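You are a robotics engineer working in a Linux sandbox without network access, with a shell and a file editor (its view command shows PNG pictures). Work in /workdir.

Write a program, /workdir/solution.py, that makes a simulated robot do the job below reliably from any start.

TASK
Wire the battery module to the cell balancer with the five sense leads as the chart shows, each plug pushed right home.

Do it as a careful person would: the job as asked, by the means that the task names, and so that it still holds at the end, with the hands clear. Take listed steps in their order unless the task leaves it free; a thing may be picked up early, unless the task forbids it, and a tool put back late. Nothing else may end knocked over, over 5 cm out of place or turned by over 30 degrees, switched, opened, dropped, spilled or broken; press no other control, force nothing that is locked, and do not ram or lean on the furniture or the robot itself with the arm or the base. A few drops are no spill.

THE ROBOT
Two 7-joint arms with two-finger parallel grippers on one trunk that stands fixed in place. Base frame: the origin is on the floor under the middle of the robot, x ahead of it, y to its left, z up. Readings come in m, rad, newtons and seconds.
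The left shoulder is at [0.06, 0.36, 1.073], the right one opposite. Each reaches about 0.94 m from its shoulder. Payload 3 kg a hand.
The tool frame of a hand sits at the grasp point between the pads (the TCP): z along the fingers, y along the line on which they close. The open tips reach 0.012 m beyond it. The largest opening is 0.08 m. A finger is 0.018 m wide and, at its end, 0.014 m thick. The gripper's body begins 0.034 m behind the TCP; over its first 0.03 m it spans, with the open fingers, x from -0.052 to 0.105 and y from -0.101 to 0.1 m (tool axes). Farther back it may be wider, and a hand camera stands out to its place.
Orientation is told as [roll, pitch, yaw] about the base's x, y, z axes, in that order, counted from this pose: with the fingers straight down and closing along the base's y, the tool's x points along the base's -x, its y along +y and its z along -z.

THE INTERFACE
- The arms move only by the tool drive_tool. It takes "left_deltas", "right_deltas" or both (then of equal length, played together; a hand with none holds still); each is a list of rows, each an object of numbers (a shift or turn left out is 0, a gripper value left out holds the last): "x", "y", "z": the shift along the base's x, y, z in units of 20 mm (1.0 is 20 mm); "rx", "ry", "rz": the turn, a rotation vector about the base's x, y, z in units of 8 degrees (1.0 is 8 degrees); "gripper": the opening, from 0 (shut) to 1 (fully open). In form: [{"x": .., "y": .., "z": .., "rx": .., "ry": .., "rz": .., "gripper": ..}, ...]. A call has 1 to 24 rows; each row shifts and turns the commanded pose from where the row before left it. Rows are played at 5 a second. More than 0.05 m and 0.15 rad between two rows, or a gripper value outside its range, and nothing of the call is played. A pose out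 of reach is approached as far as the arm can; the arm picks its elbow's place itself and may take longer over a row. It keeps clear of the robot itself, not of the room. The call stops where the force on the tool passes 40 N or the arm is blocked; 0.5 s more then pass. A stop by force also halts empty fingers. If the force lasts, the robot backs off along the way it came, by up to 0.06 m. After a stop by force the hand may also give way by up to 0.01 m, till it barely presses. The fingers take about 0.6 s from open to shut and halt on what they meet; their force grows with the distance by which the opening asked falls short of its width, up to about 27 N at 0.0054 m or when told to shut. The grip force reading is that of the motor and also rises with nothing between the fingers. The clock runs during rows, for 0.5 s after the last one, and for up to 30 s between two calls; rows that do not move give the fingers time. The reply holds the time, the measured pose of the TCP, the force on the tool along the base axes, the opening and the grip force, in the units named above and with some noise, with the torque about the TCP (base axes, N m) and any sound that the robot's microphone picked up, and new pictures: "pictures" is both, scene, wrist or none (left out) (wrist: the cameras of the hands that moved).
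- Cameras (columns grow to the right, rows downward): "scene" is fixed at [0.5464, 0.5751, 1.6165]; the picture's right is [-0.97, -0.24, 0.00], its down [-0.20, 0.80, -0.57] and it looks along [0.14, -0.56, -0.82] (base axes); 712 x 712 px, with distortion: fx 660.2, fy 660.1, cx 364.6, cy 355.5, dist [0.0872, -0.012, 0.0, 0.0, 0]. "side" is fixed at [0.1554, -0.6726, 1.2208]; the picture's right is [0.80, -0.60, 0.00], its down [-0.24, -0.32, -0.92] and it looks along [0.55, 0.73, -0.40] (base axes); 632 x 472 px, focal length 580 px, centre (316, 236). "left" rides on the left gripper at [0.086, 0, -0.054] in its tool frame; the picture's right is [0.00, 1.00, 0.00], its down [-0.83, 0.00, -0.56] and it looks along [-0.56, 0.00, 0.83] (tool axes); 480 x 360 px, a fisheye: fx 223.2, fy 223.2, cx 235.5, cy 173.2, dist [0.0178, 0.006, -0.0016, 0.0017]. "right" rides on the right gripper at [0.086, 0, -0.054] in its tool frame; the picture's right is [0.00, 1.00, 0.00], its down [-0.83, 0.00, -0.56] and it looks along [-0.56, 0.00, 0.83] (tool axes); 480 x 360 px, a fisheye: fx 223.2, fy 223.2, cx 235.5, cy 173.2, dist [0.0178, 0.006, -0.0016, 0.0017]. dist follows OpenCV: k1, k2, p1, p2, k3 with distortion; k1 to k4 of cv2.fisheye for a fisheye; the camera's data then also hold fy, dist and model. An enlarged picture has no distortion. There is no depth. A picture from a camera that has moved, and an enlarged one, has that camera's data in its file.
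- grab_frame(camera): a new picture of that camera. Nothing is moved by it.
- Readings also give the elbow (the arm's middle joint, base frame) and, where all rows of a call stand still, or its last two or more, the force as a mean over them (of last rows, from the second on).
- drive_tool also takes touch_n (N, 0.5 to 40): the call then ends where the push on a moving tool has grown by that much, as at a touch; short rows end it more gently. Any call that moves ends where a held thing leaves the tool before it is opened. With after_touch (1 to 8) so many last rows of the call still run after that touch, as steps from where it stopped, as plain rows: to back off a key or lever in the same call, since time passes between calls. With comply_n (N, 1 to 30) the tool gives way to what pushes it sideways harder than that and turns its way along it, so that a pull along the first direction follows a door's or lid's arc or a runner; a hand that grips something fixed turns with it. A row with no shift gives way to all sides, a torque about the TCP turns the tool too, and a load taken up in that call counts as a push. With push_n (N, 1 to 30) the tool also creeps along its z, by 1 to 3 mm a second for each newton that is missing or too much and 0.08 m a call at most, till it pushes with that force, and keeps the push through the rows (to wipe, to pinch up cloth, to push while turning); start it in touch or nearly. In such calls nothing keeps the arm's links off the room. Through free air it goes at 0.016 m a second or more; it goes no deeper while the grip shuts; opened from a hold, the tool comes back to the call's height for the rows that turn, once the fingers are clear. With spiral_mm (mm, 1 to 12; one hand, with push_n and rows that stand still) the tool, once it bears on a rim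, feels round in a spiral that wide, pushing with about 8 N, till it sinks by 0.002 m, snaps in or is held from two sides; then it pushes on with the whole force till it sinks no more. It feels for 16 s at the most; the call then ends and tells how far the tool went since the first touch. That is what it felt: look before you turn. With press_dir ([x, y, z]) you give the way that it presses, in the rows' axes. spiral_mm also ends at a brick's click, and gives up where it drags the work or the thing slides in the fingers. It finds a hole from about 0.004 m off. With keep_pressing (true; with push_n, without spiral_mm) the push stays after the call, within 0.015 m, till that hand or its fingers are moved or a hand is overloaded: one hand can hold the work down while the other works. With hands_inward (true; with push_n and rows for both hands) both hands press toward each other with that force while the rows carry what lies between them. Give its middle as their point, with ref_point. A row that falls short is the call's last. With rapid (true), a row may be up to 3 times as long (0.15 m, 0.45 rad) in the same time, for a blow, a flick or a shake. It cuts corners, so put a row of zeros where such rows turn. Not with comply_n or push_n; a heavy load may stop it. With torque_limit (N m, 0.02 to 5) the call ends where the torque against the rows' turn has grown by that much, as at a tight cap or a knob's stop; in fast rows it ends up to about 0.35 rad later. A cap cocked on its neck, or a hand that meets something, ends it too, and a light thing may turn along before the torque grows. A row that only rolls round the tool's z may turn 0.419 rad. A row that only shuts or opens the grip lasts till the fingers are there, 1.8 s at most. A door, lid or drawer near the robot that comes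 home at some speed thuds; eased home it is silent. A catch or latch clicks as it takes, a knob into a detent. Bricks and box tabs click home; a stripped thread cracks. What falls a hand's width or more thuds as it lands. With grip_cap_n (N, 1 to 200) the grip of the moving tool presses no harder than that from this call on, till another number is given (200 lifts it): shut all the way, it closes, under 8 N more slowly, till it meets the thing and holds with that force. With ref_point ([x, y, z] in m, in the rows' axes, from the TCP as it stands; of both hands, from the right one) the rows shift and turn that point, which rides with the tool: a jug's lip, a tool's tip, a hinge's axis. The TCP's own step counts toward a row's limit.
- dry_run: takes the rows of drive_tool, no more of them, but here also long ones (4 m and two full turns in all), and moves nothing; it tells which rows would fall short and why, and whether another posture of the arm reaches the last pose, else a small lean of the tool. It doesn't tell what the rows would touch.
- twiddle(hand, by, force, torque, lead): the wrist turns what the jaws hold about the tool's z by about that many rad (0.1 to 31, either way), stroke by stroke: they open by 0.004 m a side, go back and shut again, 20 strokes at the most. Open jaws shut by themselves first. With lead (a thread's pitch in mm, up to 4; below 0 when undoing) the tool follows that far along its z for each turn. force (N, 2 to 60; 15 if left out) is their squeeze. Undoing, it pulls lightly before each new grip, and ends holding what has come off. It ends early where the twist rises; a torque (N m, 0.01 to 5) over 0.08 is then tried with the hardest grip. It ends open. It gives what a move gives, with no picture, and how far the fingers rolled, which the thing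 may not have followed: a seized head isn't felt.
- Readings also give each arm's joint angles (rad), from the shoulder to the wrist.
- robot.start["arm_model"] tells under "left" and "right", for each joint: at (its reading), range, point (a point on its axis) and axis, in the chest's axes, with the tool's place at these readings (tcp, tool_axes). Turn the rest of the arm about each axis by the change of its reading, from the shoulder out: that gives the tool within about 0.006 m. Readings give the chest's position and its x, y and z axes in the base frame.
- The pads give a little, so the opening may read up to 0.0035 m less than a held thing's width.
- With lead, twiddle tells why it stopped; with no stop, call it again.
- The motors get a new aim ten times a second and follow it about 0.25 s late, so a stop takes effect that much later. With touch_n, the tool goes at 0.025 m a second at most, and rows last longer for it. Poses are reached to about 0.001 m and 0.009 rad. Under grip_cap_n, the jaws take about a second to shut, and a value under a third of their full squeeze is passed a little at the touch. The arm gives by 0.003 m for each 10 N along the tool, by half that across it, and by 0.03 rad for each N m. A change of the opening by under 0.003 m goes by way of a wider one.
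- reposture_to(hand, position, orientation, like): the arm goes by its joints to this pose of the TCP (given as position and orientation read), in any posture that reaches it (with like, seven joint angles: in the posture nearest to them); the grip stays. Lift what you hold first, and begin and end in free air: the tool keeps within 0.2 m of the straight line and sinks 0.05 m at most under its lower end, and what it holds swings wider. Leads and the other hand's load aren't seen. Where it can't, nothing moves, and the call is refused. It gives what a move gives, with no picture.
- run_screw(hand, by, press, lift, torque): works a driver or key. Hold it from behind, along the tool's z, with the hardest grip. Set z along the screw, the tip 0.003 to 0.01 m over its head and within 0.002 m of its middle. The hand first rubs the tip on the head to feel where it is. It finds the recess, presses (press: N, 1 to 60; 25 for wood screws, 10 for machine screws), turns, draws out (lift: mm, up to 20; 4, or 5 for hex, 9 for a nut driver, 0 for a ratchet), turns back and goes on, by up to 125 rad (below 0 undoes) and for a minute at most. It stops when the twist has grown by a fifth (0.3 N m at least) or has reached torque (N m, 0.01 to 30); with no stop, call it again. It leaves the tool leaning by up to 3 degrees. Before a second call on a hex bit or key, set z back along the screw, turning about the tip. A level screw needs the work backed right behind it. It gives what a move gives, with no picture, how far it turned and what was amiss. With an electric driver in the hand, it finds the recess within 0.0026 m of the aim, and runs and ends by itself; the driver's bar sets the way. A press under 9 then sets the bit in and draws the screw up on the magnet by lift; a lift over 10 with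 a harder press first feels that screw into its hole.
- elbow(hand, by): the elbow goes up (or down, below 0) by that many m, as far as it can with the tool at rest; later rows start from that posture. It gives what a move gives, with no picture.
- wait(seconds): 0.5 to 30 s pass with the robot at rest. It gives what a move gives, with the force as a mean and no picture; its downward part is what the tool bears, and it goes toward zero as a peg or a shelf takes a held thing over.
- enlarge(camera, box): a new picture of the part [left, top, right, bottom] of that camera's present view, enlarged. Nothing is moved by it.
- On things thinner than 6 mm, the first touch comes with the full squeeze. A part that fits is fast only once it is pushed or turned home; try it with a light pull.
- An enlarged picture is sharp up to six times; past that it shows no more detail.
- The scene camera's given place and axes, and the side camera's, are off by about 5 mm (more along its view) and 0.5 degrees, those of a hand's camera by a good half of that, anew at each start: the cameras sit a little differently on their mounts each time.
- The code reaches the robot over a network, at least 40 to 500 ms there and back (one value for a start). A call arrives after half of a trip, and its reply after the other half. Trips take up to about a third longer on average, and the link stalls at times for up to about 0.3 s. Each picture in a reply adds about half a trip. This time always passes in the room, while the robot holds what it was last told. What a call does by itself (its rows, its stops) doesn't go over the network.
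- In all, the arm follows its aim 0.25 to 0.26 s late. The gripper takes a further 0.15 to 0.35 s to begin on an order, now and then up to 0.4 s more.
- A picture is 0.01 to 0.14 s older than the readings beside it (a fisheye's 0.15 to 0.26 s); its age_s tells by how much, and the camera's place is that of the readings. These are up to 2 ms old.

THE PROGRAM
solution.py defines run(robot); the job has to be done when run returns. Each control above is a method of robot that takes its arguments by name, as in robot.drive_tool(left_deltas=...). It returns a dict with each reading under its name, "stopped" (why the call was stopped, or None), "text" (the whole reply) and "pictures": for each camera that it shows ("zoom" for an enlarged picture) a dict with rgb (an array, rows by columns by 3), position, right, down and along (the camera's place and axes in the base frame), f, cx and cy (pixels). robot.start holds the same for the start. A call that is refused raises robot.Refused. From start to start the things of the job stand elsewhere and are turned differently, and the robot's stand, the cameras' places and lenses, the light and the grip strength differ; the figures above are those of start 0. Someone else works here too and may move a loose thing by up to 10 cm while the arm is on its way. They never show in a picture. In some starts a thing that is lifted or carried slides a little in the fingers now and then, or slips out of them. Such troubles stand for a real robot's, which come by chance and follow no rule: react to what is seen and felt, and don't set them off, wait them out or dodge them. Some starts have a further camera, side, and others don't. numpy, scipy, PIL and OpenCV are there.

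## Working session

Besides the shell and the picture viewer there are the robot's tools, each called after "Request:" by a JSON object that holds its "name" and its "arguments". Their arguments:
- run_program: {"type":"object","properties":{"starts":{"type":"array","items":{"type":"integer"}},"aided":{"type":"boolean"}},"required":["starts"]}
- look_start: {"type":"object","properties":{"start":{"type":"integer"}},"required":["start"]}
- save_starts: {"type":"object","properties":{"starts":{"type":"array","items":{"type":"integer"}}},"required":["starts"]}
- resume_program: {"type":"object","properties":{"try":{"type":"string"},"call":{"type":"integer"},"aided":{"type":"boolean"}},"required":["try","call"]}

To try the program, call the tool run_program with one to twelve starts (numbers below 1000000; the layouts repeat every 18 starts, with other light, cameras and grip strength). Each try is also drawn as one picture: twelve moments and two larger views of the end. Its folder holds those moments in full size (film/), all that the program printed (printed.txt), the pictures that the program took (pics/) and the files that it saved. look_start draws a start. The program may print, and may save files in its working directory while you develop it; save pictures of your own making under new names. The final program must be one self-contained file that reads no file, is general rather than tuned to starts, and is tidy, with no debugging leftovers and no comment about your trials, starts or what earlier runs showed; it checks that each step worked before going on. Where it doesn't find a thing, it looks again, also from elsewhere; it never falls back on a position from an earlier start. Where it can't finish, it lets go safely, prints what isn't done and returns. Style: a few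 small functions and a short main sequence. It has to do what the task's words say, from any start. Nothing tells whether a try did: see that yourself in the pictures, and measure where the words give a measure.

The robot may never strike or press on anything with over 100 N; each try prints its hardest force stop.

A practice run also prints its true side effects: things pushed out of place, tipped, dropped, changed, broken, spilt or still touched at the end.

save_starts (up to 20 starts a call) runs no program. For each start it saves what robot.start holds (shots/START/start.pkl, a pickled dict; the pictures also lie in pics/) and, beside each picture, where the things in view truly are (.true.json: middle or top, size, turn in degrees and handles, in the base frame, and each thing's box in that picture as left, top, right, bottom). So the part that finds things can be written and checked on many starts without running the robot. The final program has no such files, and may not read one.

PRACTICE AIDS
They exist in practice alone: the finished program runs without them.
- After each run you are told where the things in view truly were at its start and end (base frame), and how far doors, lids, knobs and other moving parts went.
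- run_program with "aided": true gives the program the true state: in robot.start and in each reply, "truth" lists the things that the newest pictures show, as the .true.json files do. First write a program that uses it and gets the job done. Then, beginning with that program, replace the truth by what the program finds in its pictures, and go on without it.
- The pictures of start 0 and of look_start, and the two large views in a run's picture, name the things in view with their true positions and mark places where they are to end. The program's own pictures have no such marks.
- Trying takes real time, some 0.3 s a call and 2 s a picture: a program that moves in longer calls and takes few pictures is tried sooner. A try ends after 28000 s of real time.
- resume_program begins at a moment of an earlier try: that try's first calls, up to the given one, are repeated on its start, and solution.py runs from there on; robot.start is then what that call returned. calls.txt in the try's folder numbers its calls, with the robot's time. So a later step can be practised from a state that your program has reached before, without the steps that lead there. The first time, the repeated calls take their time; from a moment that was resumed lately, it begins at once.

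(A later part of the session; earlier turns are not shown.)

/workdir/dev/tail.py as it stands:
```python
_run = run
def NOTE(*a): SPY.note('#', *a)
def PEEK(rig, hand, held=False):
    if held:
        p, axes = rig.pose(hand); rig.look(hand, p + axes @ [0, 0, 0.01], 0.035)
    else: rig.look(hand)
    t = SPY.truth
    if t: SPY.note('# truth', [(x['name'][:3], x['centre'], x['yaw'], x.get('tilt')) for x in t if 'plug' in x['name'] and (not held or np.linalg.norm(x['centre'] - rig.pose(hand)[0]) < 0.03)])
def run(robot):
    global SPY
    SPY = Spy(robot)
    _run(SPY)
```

View /workdir/view/a.png

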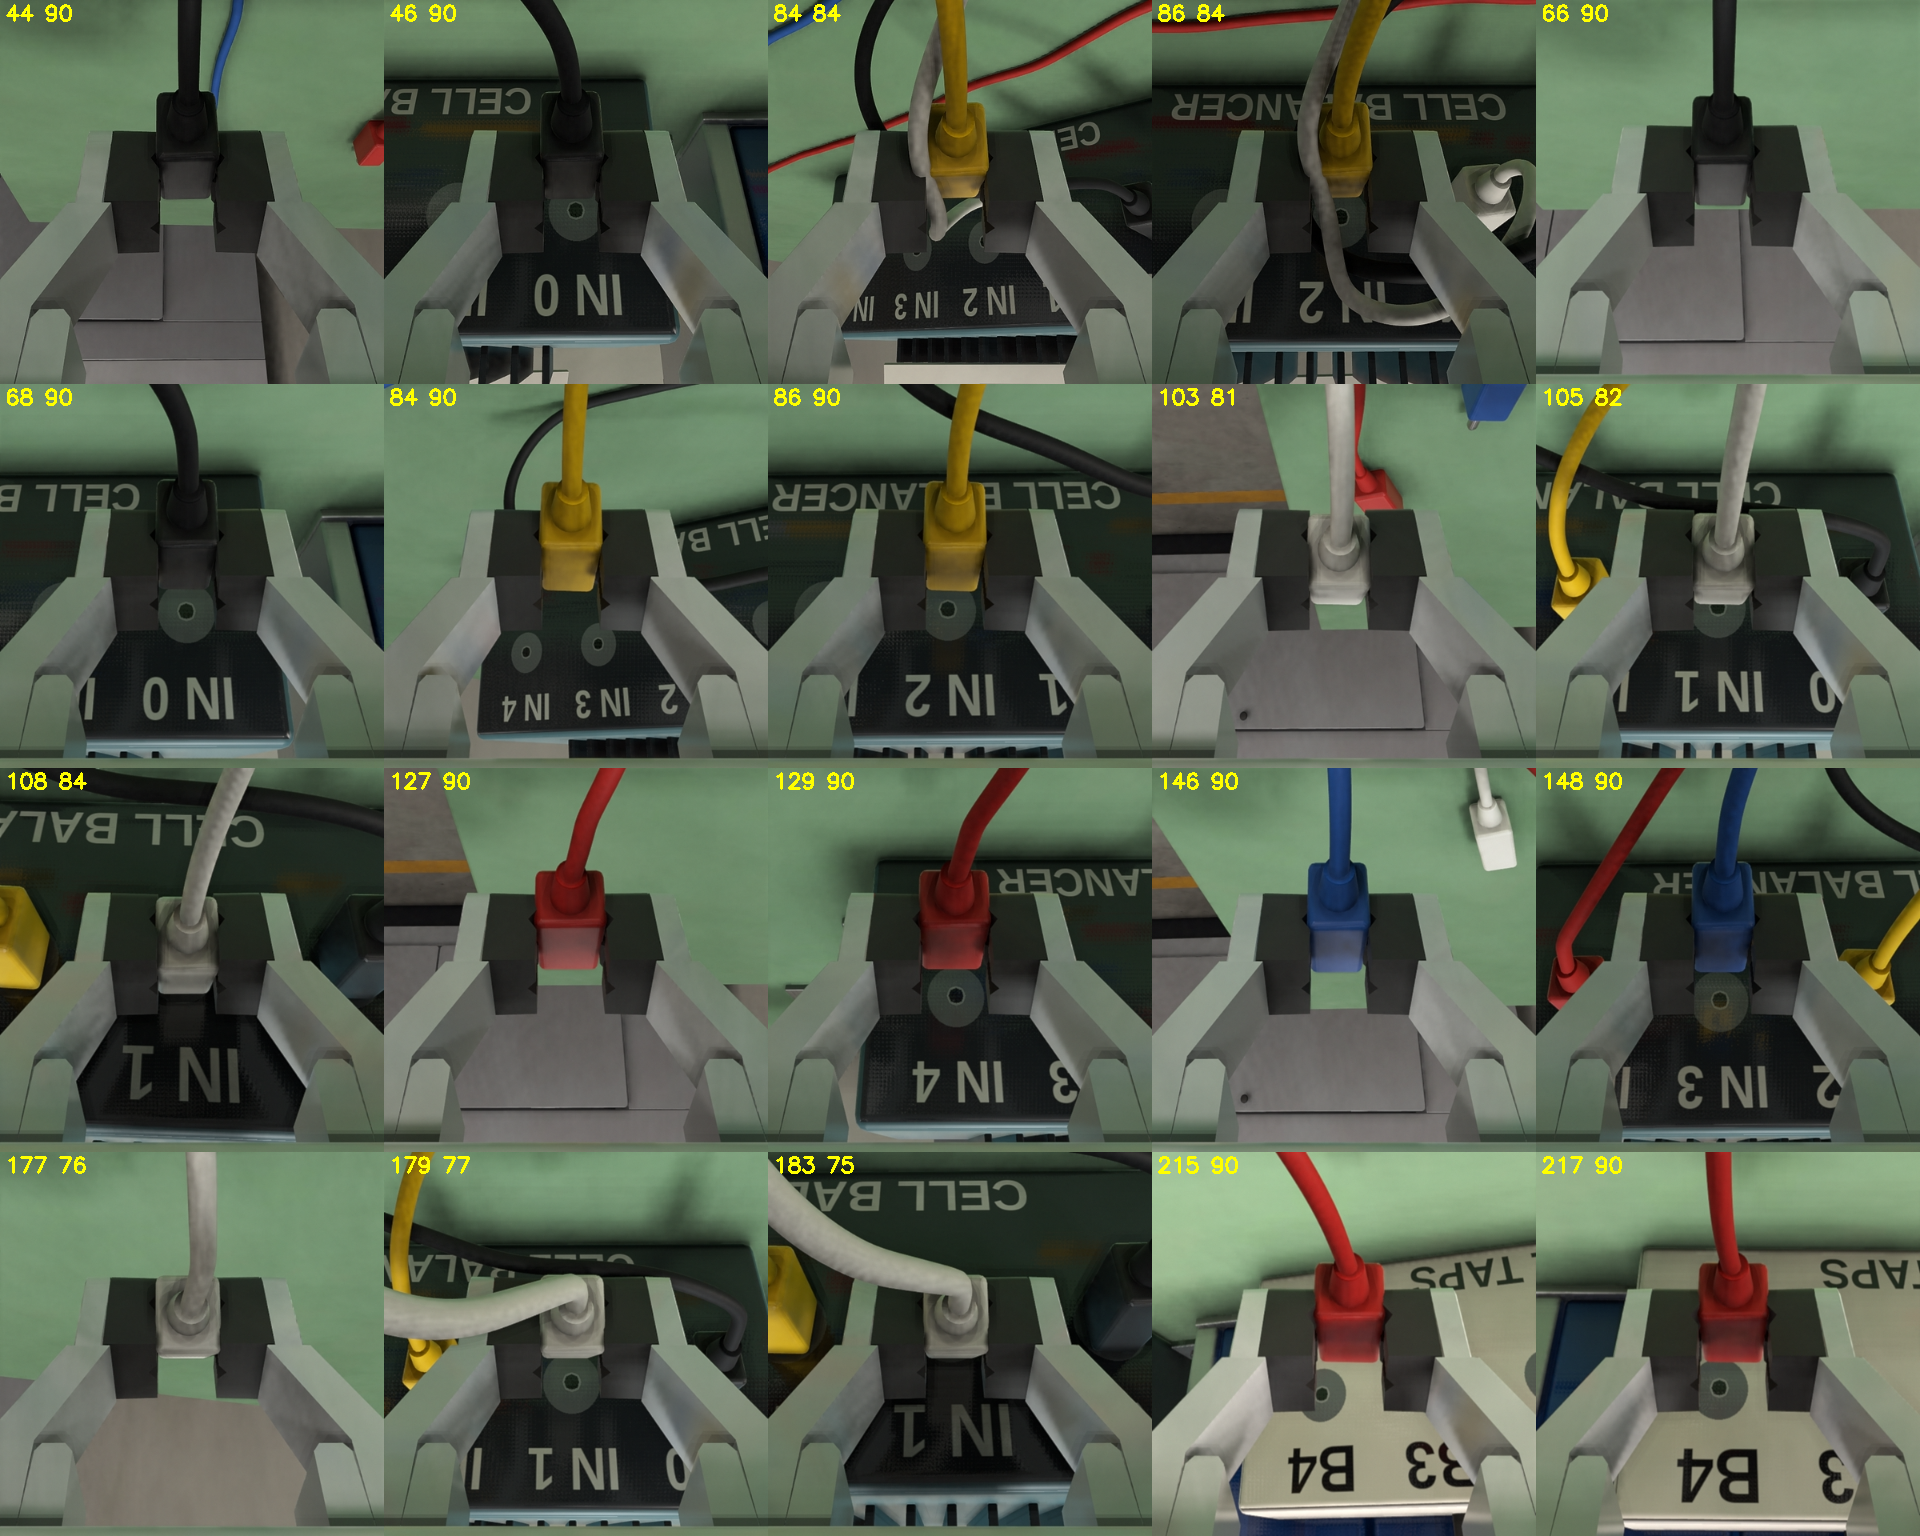

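```bash
cd /workdir && ls && ls dev src runs && cat mk.sh && wc -l src/*.py && cat src/a_base.py
```

```text
dev
mk.sh
pics
runs
shots
solution.py
src
start0
view
dev:
base.py
cam.py
devwrap.py
e1.py
e2.py
e3.py
e4.py
e5.py
e6.py
e7.py
e8.py
held.py
lib0.py
mont.py
show.py
sv.py
t1.py
t2.py
t3.py
t4.py
t5.py
t6.py
t_col.py
t_dim.py
t_sock.py
tail.py
tr.py
use.py
ym.pkl

runs:
002_start0
003_start0
004_start0
005_start0
006_start18
006_start19
006_start20
006_start21
006_start22
006_start23
006_start24
006_start25
006_start26
007_start0
008_start27
008_start28
008_start29
008_start30
009_start31
009_start32
009_start33
009_start34
009_start35
009_start36
009_start37
009_start38
009_start39
010_start45
010_start52

src:
a_base.py
b_sockets.py
c_plugs.py
d_plan.py
e_act.py
#!/bin/bash
cd /workdir; cat src/*.py dev/devwrap.py dev/tail.py $1 > solution.py; python3 -c "import ast;ast.parse(open('solution.py').read())"
  210 src/a_base.py
   68 src/b_sockets.py
  171 src/c_plugs.py
  165 src/d_plan.py
  214 src/e_act.py
  828 total
"""Wire the battery module to the cell balancer with the five sense leads.

A hand's place is written [x, y, z, yaw, tilt], angles in degrees. At yaw 0 the hand faces along +x
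with its camera behind it; tilt swings the fingers from straight down toward the way it faces.
"""
from collections import Counter
from dataclasses import dataclass, field
from functools import lru_cache
from itertools import product

import cv2
import numpy as np
from scipy import ndimage, optimize
from scipy.spatial.transform import Rotation

COLOURS = ('black', 'white', 'yellow', 'blue', 'red')
HANDS = ('left', 'right')
SIDE = {'left': 1, 'right': -1}
OTHER = {'left': 'right', 'right': 'left'}
SERVES = {'left': 'module', 'right': 'balancer'}
SERVED_BY = {device: hand for hand, device in SERVES.items()}
LABEL = {'module': 'B', 'balancer': 'IN '}
UP = np.array([0.0, 0.0, 1.0])
DOWN = np.diag([-1.0, 1.0, -1.0])
CUBE = np.array([[x, y, z] for x in (-.5, .5) for y in (-.5, .5) for z in (-.5, .5)])

# Sizes of the parts (m)
PITCH, RING, SOCKET_HEIGHT = 0.040, 0.009, 0.050
BODY = np.array([0.030, 0.012, 0.014])     # a plug's body: length, width, height
PIN, SLEEVE, LEAD = 0.014, 0.011, 0.545
MAT = np.array([0.78, 1.0, 0.77])          # the bench mat's colour in neutral light
SHAPES = {                                 # boxes round each device, from its middle socket (x leads into it)
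    'module': [((0, -0.11, -0.05), (0.03, 0.11, 0.035)), ((0.03, -0.157, -0.05), (0.21, 0.157, 0.18)),
               ((0.02, -0.16, -0.05), (0.21, 0.16, -0.04)), ((0.09, -0.19, -0.05), (0.15, 0.19, -0.045))],
    'balancer': [((0, -0.11, -0.05), (0.14, 0.11, 0.035)), ((0.02, -0.08, 0), (0.14, 0.08, 0.05)),
                 ((0.04, -0.135, -0.05), (0.1, 0.135, -0.045))]}

# The grasp
TILT = 18.0
BEHIND = 0.005                             # the TCP takes the body this far behind its middle
TIP_GAP = 0.0045                           # fingertips stop above leads that lie on the bench
OPENING = 0.022
PLUGGING = [(twist, TILT, -BEHIND) for twist in (0, 15, -15, 30, -30, 45, -45)]
CARRYING = PLUGGING[:5] + [(0, tilt, shift) for shift in (0.004, 0.012) for tilt in (-20, -33)] + [
    (180, tilt, shift) for shift in (0.004, 0.01) for tilt in (18, 27)] + PLUGGING[5:]

# The robot
SHOULDER = np.array([0.06, 0.36, 1.073])
HAND_BOXES = [((-0.028, -0.101, -0.11), (0.028, 0.101, -0.034)), ((-0.052, -0.02, -0.08), (-0.028, 0.02, -0.04)),
              ((0.03, -0.014, -0.068), (0.1, 0.014, -0.04)), ((-0.05, -0.05, -0.22), (0.05, 0.05, -0.11))]


class Trouble(Exception):
    """A step that did not work."""


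def heading(yaw):
    return np.array([np.cos(np.radians(yaw)), np.sin(np.radians(yaw)), 0.0])


def frame(yaw, rise=0.0):
    """Axes (as columns) of a thing that points along yaw, its nose raised by rise."""
    (c, s, _), (level, up, _) = heading(yaw), heading(rise)
    return np.array([[c * level, -s, -c * up], [s * level, c, -s * up], [up, 0, level]])


def wrap(angle):
    return (angle + 180) % 360 - 180


@dataclass
class Solid:
    """An upright box between two corners, which are given from an origin and along a yaw."""
    origin: np.ndarray
    yaw: float
    low: tuple
    high: tuple

    def local(self, points):
        return (points - self.origin) @ frame(self.yaw)

    def distance(self, points):
        beyond = np.maximum(self.low - self.local(points), self.local(points) - self.high)
        return np.linalg.norm(beyond.clip(0), axis=-1) + beyond.max(-1).clip(max=0)

    def hides(self, eye, points, pad=0.003):
        eye, rays = self.local(eye), self.local(points) - self.local(eye) + 1e-12
        near, far = (np.subtract(self.low, pad) - eye) / rays, (np.add(self.high, pad) - eye) / rays
        return np.minimum(near, far).max(-1).clip(0) < np.maximum(near, far).min(-1).clip(max=1)


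# ---------------------------------------------------------------- cameras

def project(pic, points):
    """Pixels at which points of the base frame appear."""
    x, y, z = np.moveaxis((points - pic['position']) @ pic['axes'], -1, 0)
    if pic.get('model') == 'fisheye':
        r = np.hypot(x, y) + 1e-12
        t = np.arctan2(r, z)
        scale = t * np.polyval([*pic['dist'][::-1], 1], t * t) / r
    else:
        scale = 1 / np.maximum(z, 1e-3)
    return np.stack([pic['cx'] + pic['f'] * x * scale, pic['cy'] + pic.get('fy', pic['f']) * y * scale], -1)


def sample(pic, image, points):
    """Values of an image at the pixels where the points appear (0 outside it)."""
    uv = project(pic, points).astype(np.float32)
    flat = cv2.remap(image, uv.reshape(len(uv), -1, 2), None, cv2.INTER_LINEAR)
    return flat.reshape(uv.shape[:-1] + image.shape[2:])


def remounted(pic, error):
    """The picture's camera, put right by a mounting error (shift and turn in its own axes)."""
    return {**pic, 'position': pic['position'] + pic['axes'] @ error[:3],
            'axes': pic['axes'] @ Rotation.from_rotvec(error[3:]).as_matrix()}


def with_axes(pic):
    return {**pic, 'axes': np.column_stack([pic['right'], pic['down'], pic['along']])}


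# ---------------------------------------------------------------- the robot

class Rig:
    """The robot, its newest readings and what is known of its hand cameras."""

    def __init__(self, robot):
        self.robot, self.now, self.heard = robot, robot.start, []
        self.error = {hand: np.zeros(6) for hand in HANDS}
        self.mount = {}
        for hand in HANDS:
            pic, (position, axes) = with_axes(robot.start['pictures'][hand]), self.pose(hand)
            self.mount[hand] = {**pic, 'position': (pic['position'] - position) @ axes, 'axes': axes.T @ pic['axes']}

    def pose(self, hand):
        turn = Rotation.from_euler('xyz', self.now[hand + '_orientation']).as_matrix()
        return np.array(self.now[hand + '_position']), turn @ DOWN

    def place(self, hand):
        position, axes = self.pose(hand)
        yaw, _, pitch = Rotation.from_matrix(axes @ DOWN).as_euler('ZXY', degrees=True)
        return np.array([*position, yaw, -pitch])

    def width(self, hand):
        return self.now[hand + '_gripper_width']

    def drive(self, rows, **options):
        self.now = self.robot.drive_tool(**{hand + '_deltas': r for hand, r in rows.items()}, **options)
        self.heard += [line for line in self.now['text'].split('\n') if line.startswith('heard')]
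        return self.now['stopped']

    def rows(self, hand, route, step):
        """Rows that take the hand from where it is through the places of the route."""
        (position, axes), start, rows = self.pose(hand), self.place(hand), []
        for goal in np.array(route, float):
            way = goal - start
            if rows and not way.any():
                continue
            count = int(np.ceil(max(np.linalg.norm(way[:3]) / step, np.linalg.norm(way[3:]) / 8.2, 1)))
            for at in np.linspace(start, goal, count + 1)[1:]:
                new = frame(*at[3:]) @ DOWN
                turn = Rotation.from_matrix(new @ axes.T).as_rotvec(degrees=True)
                rows.append(dict(zip(('x', 'y', 'z', 'rx', 'ry', 'rz'),
                                     np.r_[(at[:3] - position) / 0.02, turn / 8].tolist())))
                position, axes = at[:3], new
            start = goal
        return rows

    def move(self, routes, opening=None, step=0.045, rest=0, **options):
        """Play a route for each hand named, then rest for some rows. Returns why it stopped, or None."""
        rows = {hand: self.rows(hand, route, step) for hand, route in routes.items()}
        count = max(map(len, rows.values())) + rest
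        for own in rows.values():
            own += [{} for _ in range(count - len(own))]
            if opening is not None:
                own[0]['gripper'] = opening / 0.08
        for first in range(0, count, 24):
            stopped = self.drive({hand: own[first:first + 24] for hand, own in rows.items()}, **options)
            if stopped:
                return stopped
        return None

    def go(self, hand, *route, **options):
        """Move one hand through free air and make sure that it got there."""
        stopped = self.move({hand: route}, **options)
        miss = self.place(hand) - route[-1]
        if stopped or np.linalg.norm(miss[:3]) > 0.015 or max(abs(wrap(miss[3:]))) > 4:
            raise Trouble(f'the {hand} hand did not reach its place ({stopped})')

    def grip(self, hand, opening):
        self.drive({hand: [{'gripper': opening / 0.08}]})

    def look(self, hand, points=None, margin=0.0):
        """A picture by the hand's camera; with points, one enlarged round them by a margin (m)."""
        if points is None:
            pic = self.robot.grab_frame(camera=hand)['pictures'][hand]
        else:
            (position, axes), mount = self.pose(hand), self.mount[hand]
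            camera = remounted({**mount, 'position': position + axes @ mount['position'],
                                'axes': axes @ mount['axes']}, self.error[hand])
            uv = project(camera, np.reshape(points, (-1, 3)))
            pad = margin * camera['f'] / np.linalg.norm(np.reshape(points, (-1, 3))[0] - camera['position'])
            size = np.array(mount['rgb'].shape[1::-1])
            low = np.clip(uv.min(0) - pad, 0, size - 40)
            high = np.clip(uv.max(0) + pad, low + 40, size)
            pic = self.robot.enlarge(camera=hand, box=[int(v) for v in (*low, *high)])['pictures']['zoom']
        return remounted(with_axes(pic), self.error[hand])
```

```bash
cd /workdir && cat src/b_sockets.py src/c_plugs.py
```

```text
# ---------------------------------------------------------------- sockets

@dataclass
class Panel:
    """A row of five sockets; number 0 is the leftmost. Its yaw points into the panel."""
    centre: np.ndarray
    yaw: float

    def socket(self, number):
        return self.centre + (2 - number) * PITCH * heading(self.yaw + 90)

    @property
    def sockets(self):
        return np.array([self.socket(number) for number in range(5)])


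def ring_image(pic, device):
    """Brightness, signed so that the rings stand out: dark on the module, light on the balancer."""
    return (-1 if device == 'module' else 1) * np.log(pic['rgb'].astype(np.float32).mean(2) + 10)


def find_panel(pic, device, height=0.79, step=0.002):
    """The rough place of a row of five rings ahead of the camera, or None."""
    xs = pic['position'][0] + np.arange(0.12, 0.48, step)
    ys = pic['position'][1] + np.arange(-0.35, 0.35, step)
    grid = np.stack(np.meshgrid(xs, ys, [height], indexing='ij'), -1)[:, :, 0]
    image = ring_image(pic, device)
    spokes = [np.array([0, np.cos(a), np.sin(a)]) * RING for a in np.arange(8) * np.pi / 4]
    contrast = [sample(pic, image, grid + 0.6 * s) - sample(pic, image, grid + 1.5 * s) for s in spokes]
    contrast = np.sort(contrast, 0)[:4].mean(0)
    best = (0.2, None)
    for yaw in range(-16, 17, 2):
        five = np.array([ndimage.shift(contrast, heading(yaw + 90)[:2] * k * PITCH / step, order=1)
                         for k in range(-2, 3)])
        score = (five.min(0) + five.mean(0)) / 2
        i, j = np.unravel_index(score.argmax(), score.shape)
        if score[i, j] > best[0]:
            best = (score[i, j], Panel(grid[i, j], yaw))
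    return best[1]


def ring_pixels(pic, device, panel, step=0.00012):
    """The pixels of the five rings' middles, each sought near where the panel puts it."""
    span, inner = np.arange(-170, 171) * step, np.arange(-92, 93) * step
    radius = np.hypot(*np.meshgrid(inner, inner)) - RING
    template = (-radius * np.exp(-(radius / 0.0008) ** 2 / 2)).astype(np.float32)
    across, image, found = heading(panel.yaw + 90), ring_image(pic, device), []
    for socket in panel.sockets:
        grid = socket + span[:, None, None] * UP + span[None, :, None] * across
        match = cv2.matchTemplate(sample(pic, image, grid), template, cv2.TM_CCOEFF)
        found.append(grid[92:-92, 92:-92][np.unravel_index(match.argmax(), match.shape)])
    return project(pic, np.array(found))


def fit_panel(pics, device, panel):
    """The panel and the camera's mounting error that explain all views, and what is left over (pixels)."""
    def misses(v):
        sockets = Panel(v[:3], v[3]).sockets
        return np.ravel([project(remounted(pic, v[4:]), sockets) - uv for pic, uv in zip(pics, seen)])

    v = np.r_[panel.centre, panel.yaw, np.zeros(6)]
    for _ in range(2):
        seen = [ring_pixels(remounted(pic, v[4:]), device, Panel(v[:3], v[3])) for pic in pics]
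        v = optimize.least_squares(lambda v: np.r_[misses(v) / 0.4, v[4:7] / 0.004, v[7:] / 0.008], v,
                                   loss='soft_l1', x_scale=[1e-3] * 3 + [1] + [1e-3] * 6).x
    return Panel(v[:3], v[3]), v[4:], np.median(abs(misses(v)))


# ---------------------------------------------------------------- colours and the chart

def ramp(value, low, high):
    return np.clip((value - low) / (high - low), 0, 1).astype(np.float32)


def tints(rgb):
    """Redness and blueness against green, and brightness, all as logarithms."""
    r, g, b = np.moveaxis(np.log(rgb.astype(np.float32) + 6), -1, 0)
    return r - g, b - g, np.log(rgb.mean(-1, dtype=np.float32) + 6)


def colour_maps(pic):
    """For each lead colour, how much (0 to 1) each pixel has it, judged against the mat around it."""
    red, blue, light = tints(cv2.GaussianBlur(pic['rgb'], (0, 0), 0.6))
    mat = np.log(MAT[[0, 2]])
    for reach in (0.25, 0.12, 0.08):
        on_mat = (np.hypot(red - mat[0], blue - mat[1]) < reach) & (red + blue < -0.25)
        if on_mat.any():
            mat = np.median(red[on_mat]), np.median(blue[on_mat])
    usual = np.median(light[on_mat] if on_mat.any() else light)
    weight = (on_mat & (light > usual - 0.6)).astype(np.float32)
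    total, count = (cv2.blur(layer, (91, 91)) for layer in ((light - usual) * weight, weight))
    red, blue, light = red - mat[0], blue - mat[1], light - usual - total / (count + 0.02)
    plain = ramp(np.maximum(abs(red - blue), red - 0.15), 0.45, 0.25)
    grey = ramp(np.minimum(red, blue), 0.05, 0.17)
    return {'black': np.maximum(ramp(light, -0.35, -0.8), grey * ramp(light, -0.05, -0.25)) * plain,
            'white': grey * ramp(light, -0.4, -0.2) * plain,
            'yellow': ramp(-blue, 0.2, 0.7) * ramp(red + blue, 0.6, 0.3),
            'blue': ramp(blue - red, 0.25, 0.65),
            'red': ramp(red, 0.35, 0.95) * ramp(red + blue, 0.3, 0.6),
            'mat': ramp(np.hypot(red, blue), 0.18, 0.1)}


def read_chart(pic, distance=0.5):
    """The colours of the chart's rows from the top down, or None. The yellow bar gives their shape."""
    maps, best = colour_maps(pic), (0.4, None)
    plain = 1 - np.max([maps[colour] for colour in COLOURS[2:]], 0)
    blobs, count = ndimage.label(ndimage.binary_fill_holes(maps['yellow'] > 0.5))
    for blob in range(1, count + 1):
        v, u = np.nonzero(blobs == blob)
        if not 400 < len(u) < 20000:
            continue
        light = tints(pic['rgb'])[2]
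        light -= np.median(light[v, u])
        maps.update(black=ramp(light, -0.4, -0.7) * plain, white=ramp(light, 0.05, 0.2) * plain)
        rays = np.column_stack([(u - pic['cx']) / pic['f'], (v - pic['cy']) / pic['f'], u * 0 + 1]) @ pic['axes'].T
        bar = pic['position'] + rays * distance / rays[:, :1]
        midline = abs(bar[:, 2] - np.polyval(np.polyfit(bar[:, 1], bar[:, 2], 1), bar[:, 1])) < 0.002
        for pitch in np.arange(0.02, 0.06, 0.001):
            rows = bar + np.arange(4, -5, -1)[:, None, None] * pitch * UP
            on_paper = ramp(np.median(sample(pic, light, rows[:, midline] - pitch / 2 * UP), 1), 0.05, 0.2)
            lettered = sample(pic, light, rows).std(1) > 0.08
            share = np.array([sample(pic, maps[colour], rows).mean(1) * on_paper * lettered for colour in COLOURS]).T
            for five in (share[first:first + 5] for first in range(5)):
                if len(set(five.argmax(1))) == 5 and five.max(1).min() > best[0]:
                    best = (five.max(1).min(), [COLOURS[i] for i in five.argmax(1)])
    return best[1]


# ---------------------------------------------------------------- plugs

@dataclass
class Plug:
    """A plug's colour, the middle of its body and the way that its pin points."""
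    colour: str
    centre: np.ndarray
    yaw: float
    rise: float = 0.0

    def at(self, offset):
        return self.centre + np.asarray(offset) @ frame(self.yaw, self.rise).T

    @property
    def parts(self):
        """The corners of its body and of the sleeve behind it."""
        return self.at(CUBE * BODY), self.at(CUBE * [SLEEVE, 0.0055, 0.0055] - [(BODY[0] + SLEEVE) / 2, 0, 0])


def in_sight(pic, points, solids=()):
    """Which points the camera sees, clear of the picture's edge, the fingers and the solids."""
    uv, (_, down, along) = project(pic, points), np.moveaxis((points - pic['position']) @ pic['axes'], -1, 0)
    seen = ((uv > 1) & (uv < np.array(pic['rgb'].shape[1::-1]) - 2)).all(-1) & (down < 0.25 * along)
    for solid in solids:
        seen &= ~solid.hides(pic['position'], points)
    return seen


def fit_plug(pic, image, trust, plug, spread):
    """The plug moved, within a spread (along, across, up, yaw, rise), till its outline fits the image.

    trust tells for points how far the image counts there. Also gives the mismatch that is left.
    """
    def moved(v):
        v = v[:5] * spread
        return Plug(plug.colour, plug.at(v[:3]), wrap(plug.yaw + v[3]), plug.rise + v[4])

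    def outside(candidate, spots):
        distances = []
        for corners in candidate.parts:
            seen = (corners - pic['position']) @ view
            seen = seen[:, 1:] * depth / seen[:, :1]
            hull = seen[cv2.convexHull(seen.astype(np.float32), returnPoints=False).ravel()]
            normals = (np.roll(hull, -1, 0) - hull) @ [[0, -1], [1, 0]]
            normals /= np.linalg.norm(normals, axis=1, keepdims=True) + 1e-12
            distances.append((normals @ spots.T - (hull * normals).sum(1)[:, None]).max(0))
        return np.minimum(*distances)

    def misses(v):
        drawn = 0.5 - 0.5 * np.tanh((outside(moved(v), grid[near]) - v[5] * 0.0002) / blur)
        return np.r_[(drawn - shown[near]) * weight[near], v]

    ray = plug.centre - pic['position']
    depth = np.linalg.norm(ray)
    view = frame(np.degrees(np.arctan2(ray[1], ray[0])), np.degrees(np.arcsin(ray[2] / depth)))
    grid = np.mgrid[-40:41, -40:41].reshape(2, -1).T * 0.0008
    points = plug.centre + grid @ view[:, 1:].T
    shown, weight = sample(pic, image, points), trust(points)
    blur, v = max(0.0007, 1.2 * depth / pic['f']), np.zeros(6)
    for band in (0.008, 0.004):
        near = outside(moved(v), grid) < band
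        fit = optimize.least_squares(misses, v, method='lm', max_nfev=50)
        v = fit.x
    return moved(v), np.sqrt((np.sum(fit.fun[:-6] ** 2) + 5) / (np.sum(weight[near] ** 2) + 5))


def tail(pic, image, plug):
    """How plainly a sleeve and a lead leave the plug's rear (0 to 2)."""
    sleeve = plug.at(np.outer(np.linspace(-0.019, -0.026, 8), [1, 0, 0]))
    fan = sleeve[-1] + np.array([np.outer(np.linspace(0.004, 0.024, 12), -heading(plug.yaw + turn) - 0.1 * UP)
                                 for turn in range(-48, 49, 6)])
    return sample(pic, image, sleeve).mean() + sample(pic, image, fan).mean(1).max()


def patches_like_plugs(footprint, step):
    """Cells of a view from above where a body-sized patch stands alone, each with its direction."""
    cells, scores = np.mgrid[-10:11, -10:11] * step, []
    for yaw in range(0, 180, 15):
        along, across = abs(np.tensordot(frame(yaw)[:2, :2].T, cells, 1))
        body, sides = (along < 0.013) & (across < 0.0045), (along < 0.013) & (abs(across - 0.012) < 0.002)
        scores.append(cv2.filter2D(footprint, -1, body / body.sum() - 1.2 * sides / sides.sum()))
    score, best = np.max(scores, 0), np.argmax(scores, 0)
    peaks = np.argwhere((score > 0.45) & (score == ndimage.maximum_filter(score, 13))).tolist()
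    return [(i, j, 15 * best[i, j]) for i, j in sorted(peaks, key=lambda peak: -score[tuple(peak)])[:4]]


def find_plugs(pic, middle, size, solids, colours=COLOURS, step=0.002):
    """The plugs that lie on a patch of the bench."""
    def trust(points):
        return in_sight(pic, points, solids) * (1 - sample(pic, others, points))

    xs, ys = (np.arange(-half, half, step) for half in np.divide(size, 2))
    grid = middle + np.stack(np.meshgrid(xs, ys, [0.0], indexing='ij'), -1)[:, :, 0]
    maps, found = pic.setdefault('maps', colour_maps(pic)), []
    mat = ndimage.binary_opening(sample(pic, maps['mat'], grid) > 0.7, iterations=3)
    if not mat.any():
        return found
    bench = cv2.fillConvexPoly(np.zeros(mat.shape, np.uint8), cv2.convexHull(np.argwhere(mat.T)), 1)
    seen = bench * in_sight(pic, grid + 0.007 * UP, solids)
    for colour in colours:
        image, others = maps[colour], np.max([maps[c] for c in COLOURS[2:] if c != colour], 0)
        footprint = np.minimum(*(sample(pic, image, grid + z * UP) for z in (0.002, 0.013))) * seen
        for i, j, yaw in patches_like_plugs(footprint, step):
            plug = Plug(colour, grid[i, j] + BODY[2] / 2 * UP, yaw)
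            for _ in range(2):
                ways = [Plug(colour, plug.centre, plug.yaw + turn) for turn in (0, 180)]
                tails = [tail(pic, image, way) for way in ways]
                plug, mismatch = fit_plug(pic, image, trust, ways[np.argmax(tails)], [0.005, 0.005, 0.0003, 15, 1])
            if mismatch < 0.27 and min(tails) < min(1.4, max(tails) - 0.3):
                found.append((mismatch, plug))
    return [plug for _, plug in sorted(found, key=lambda pair: pair[0])]
```

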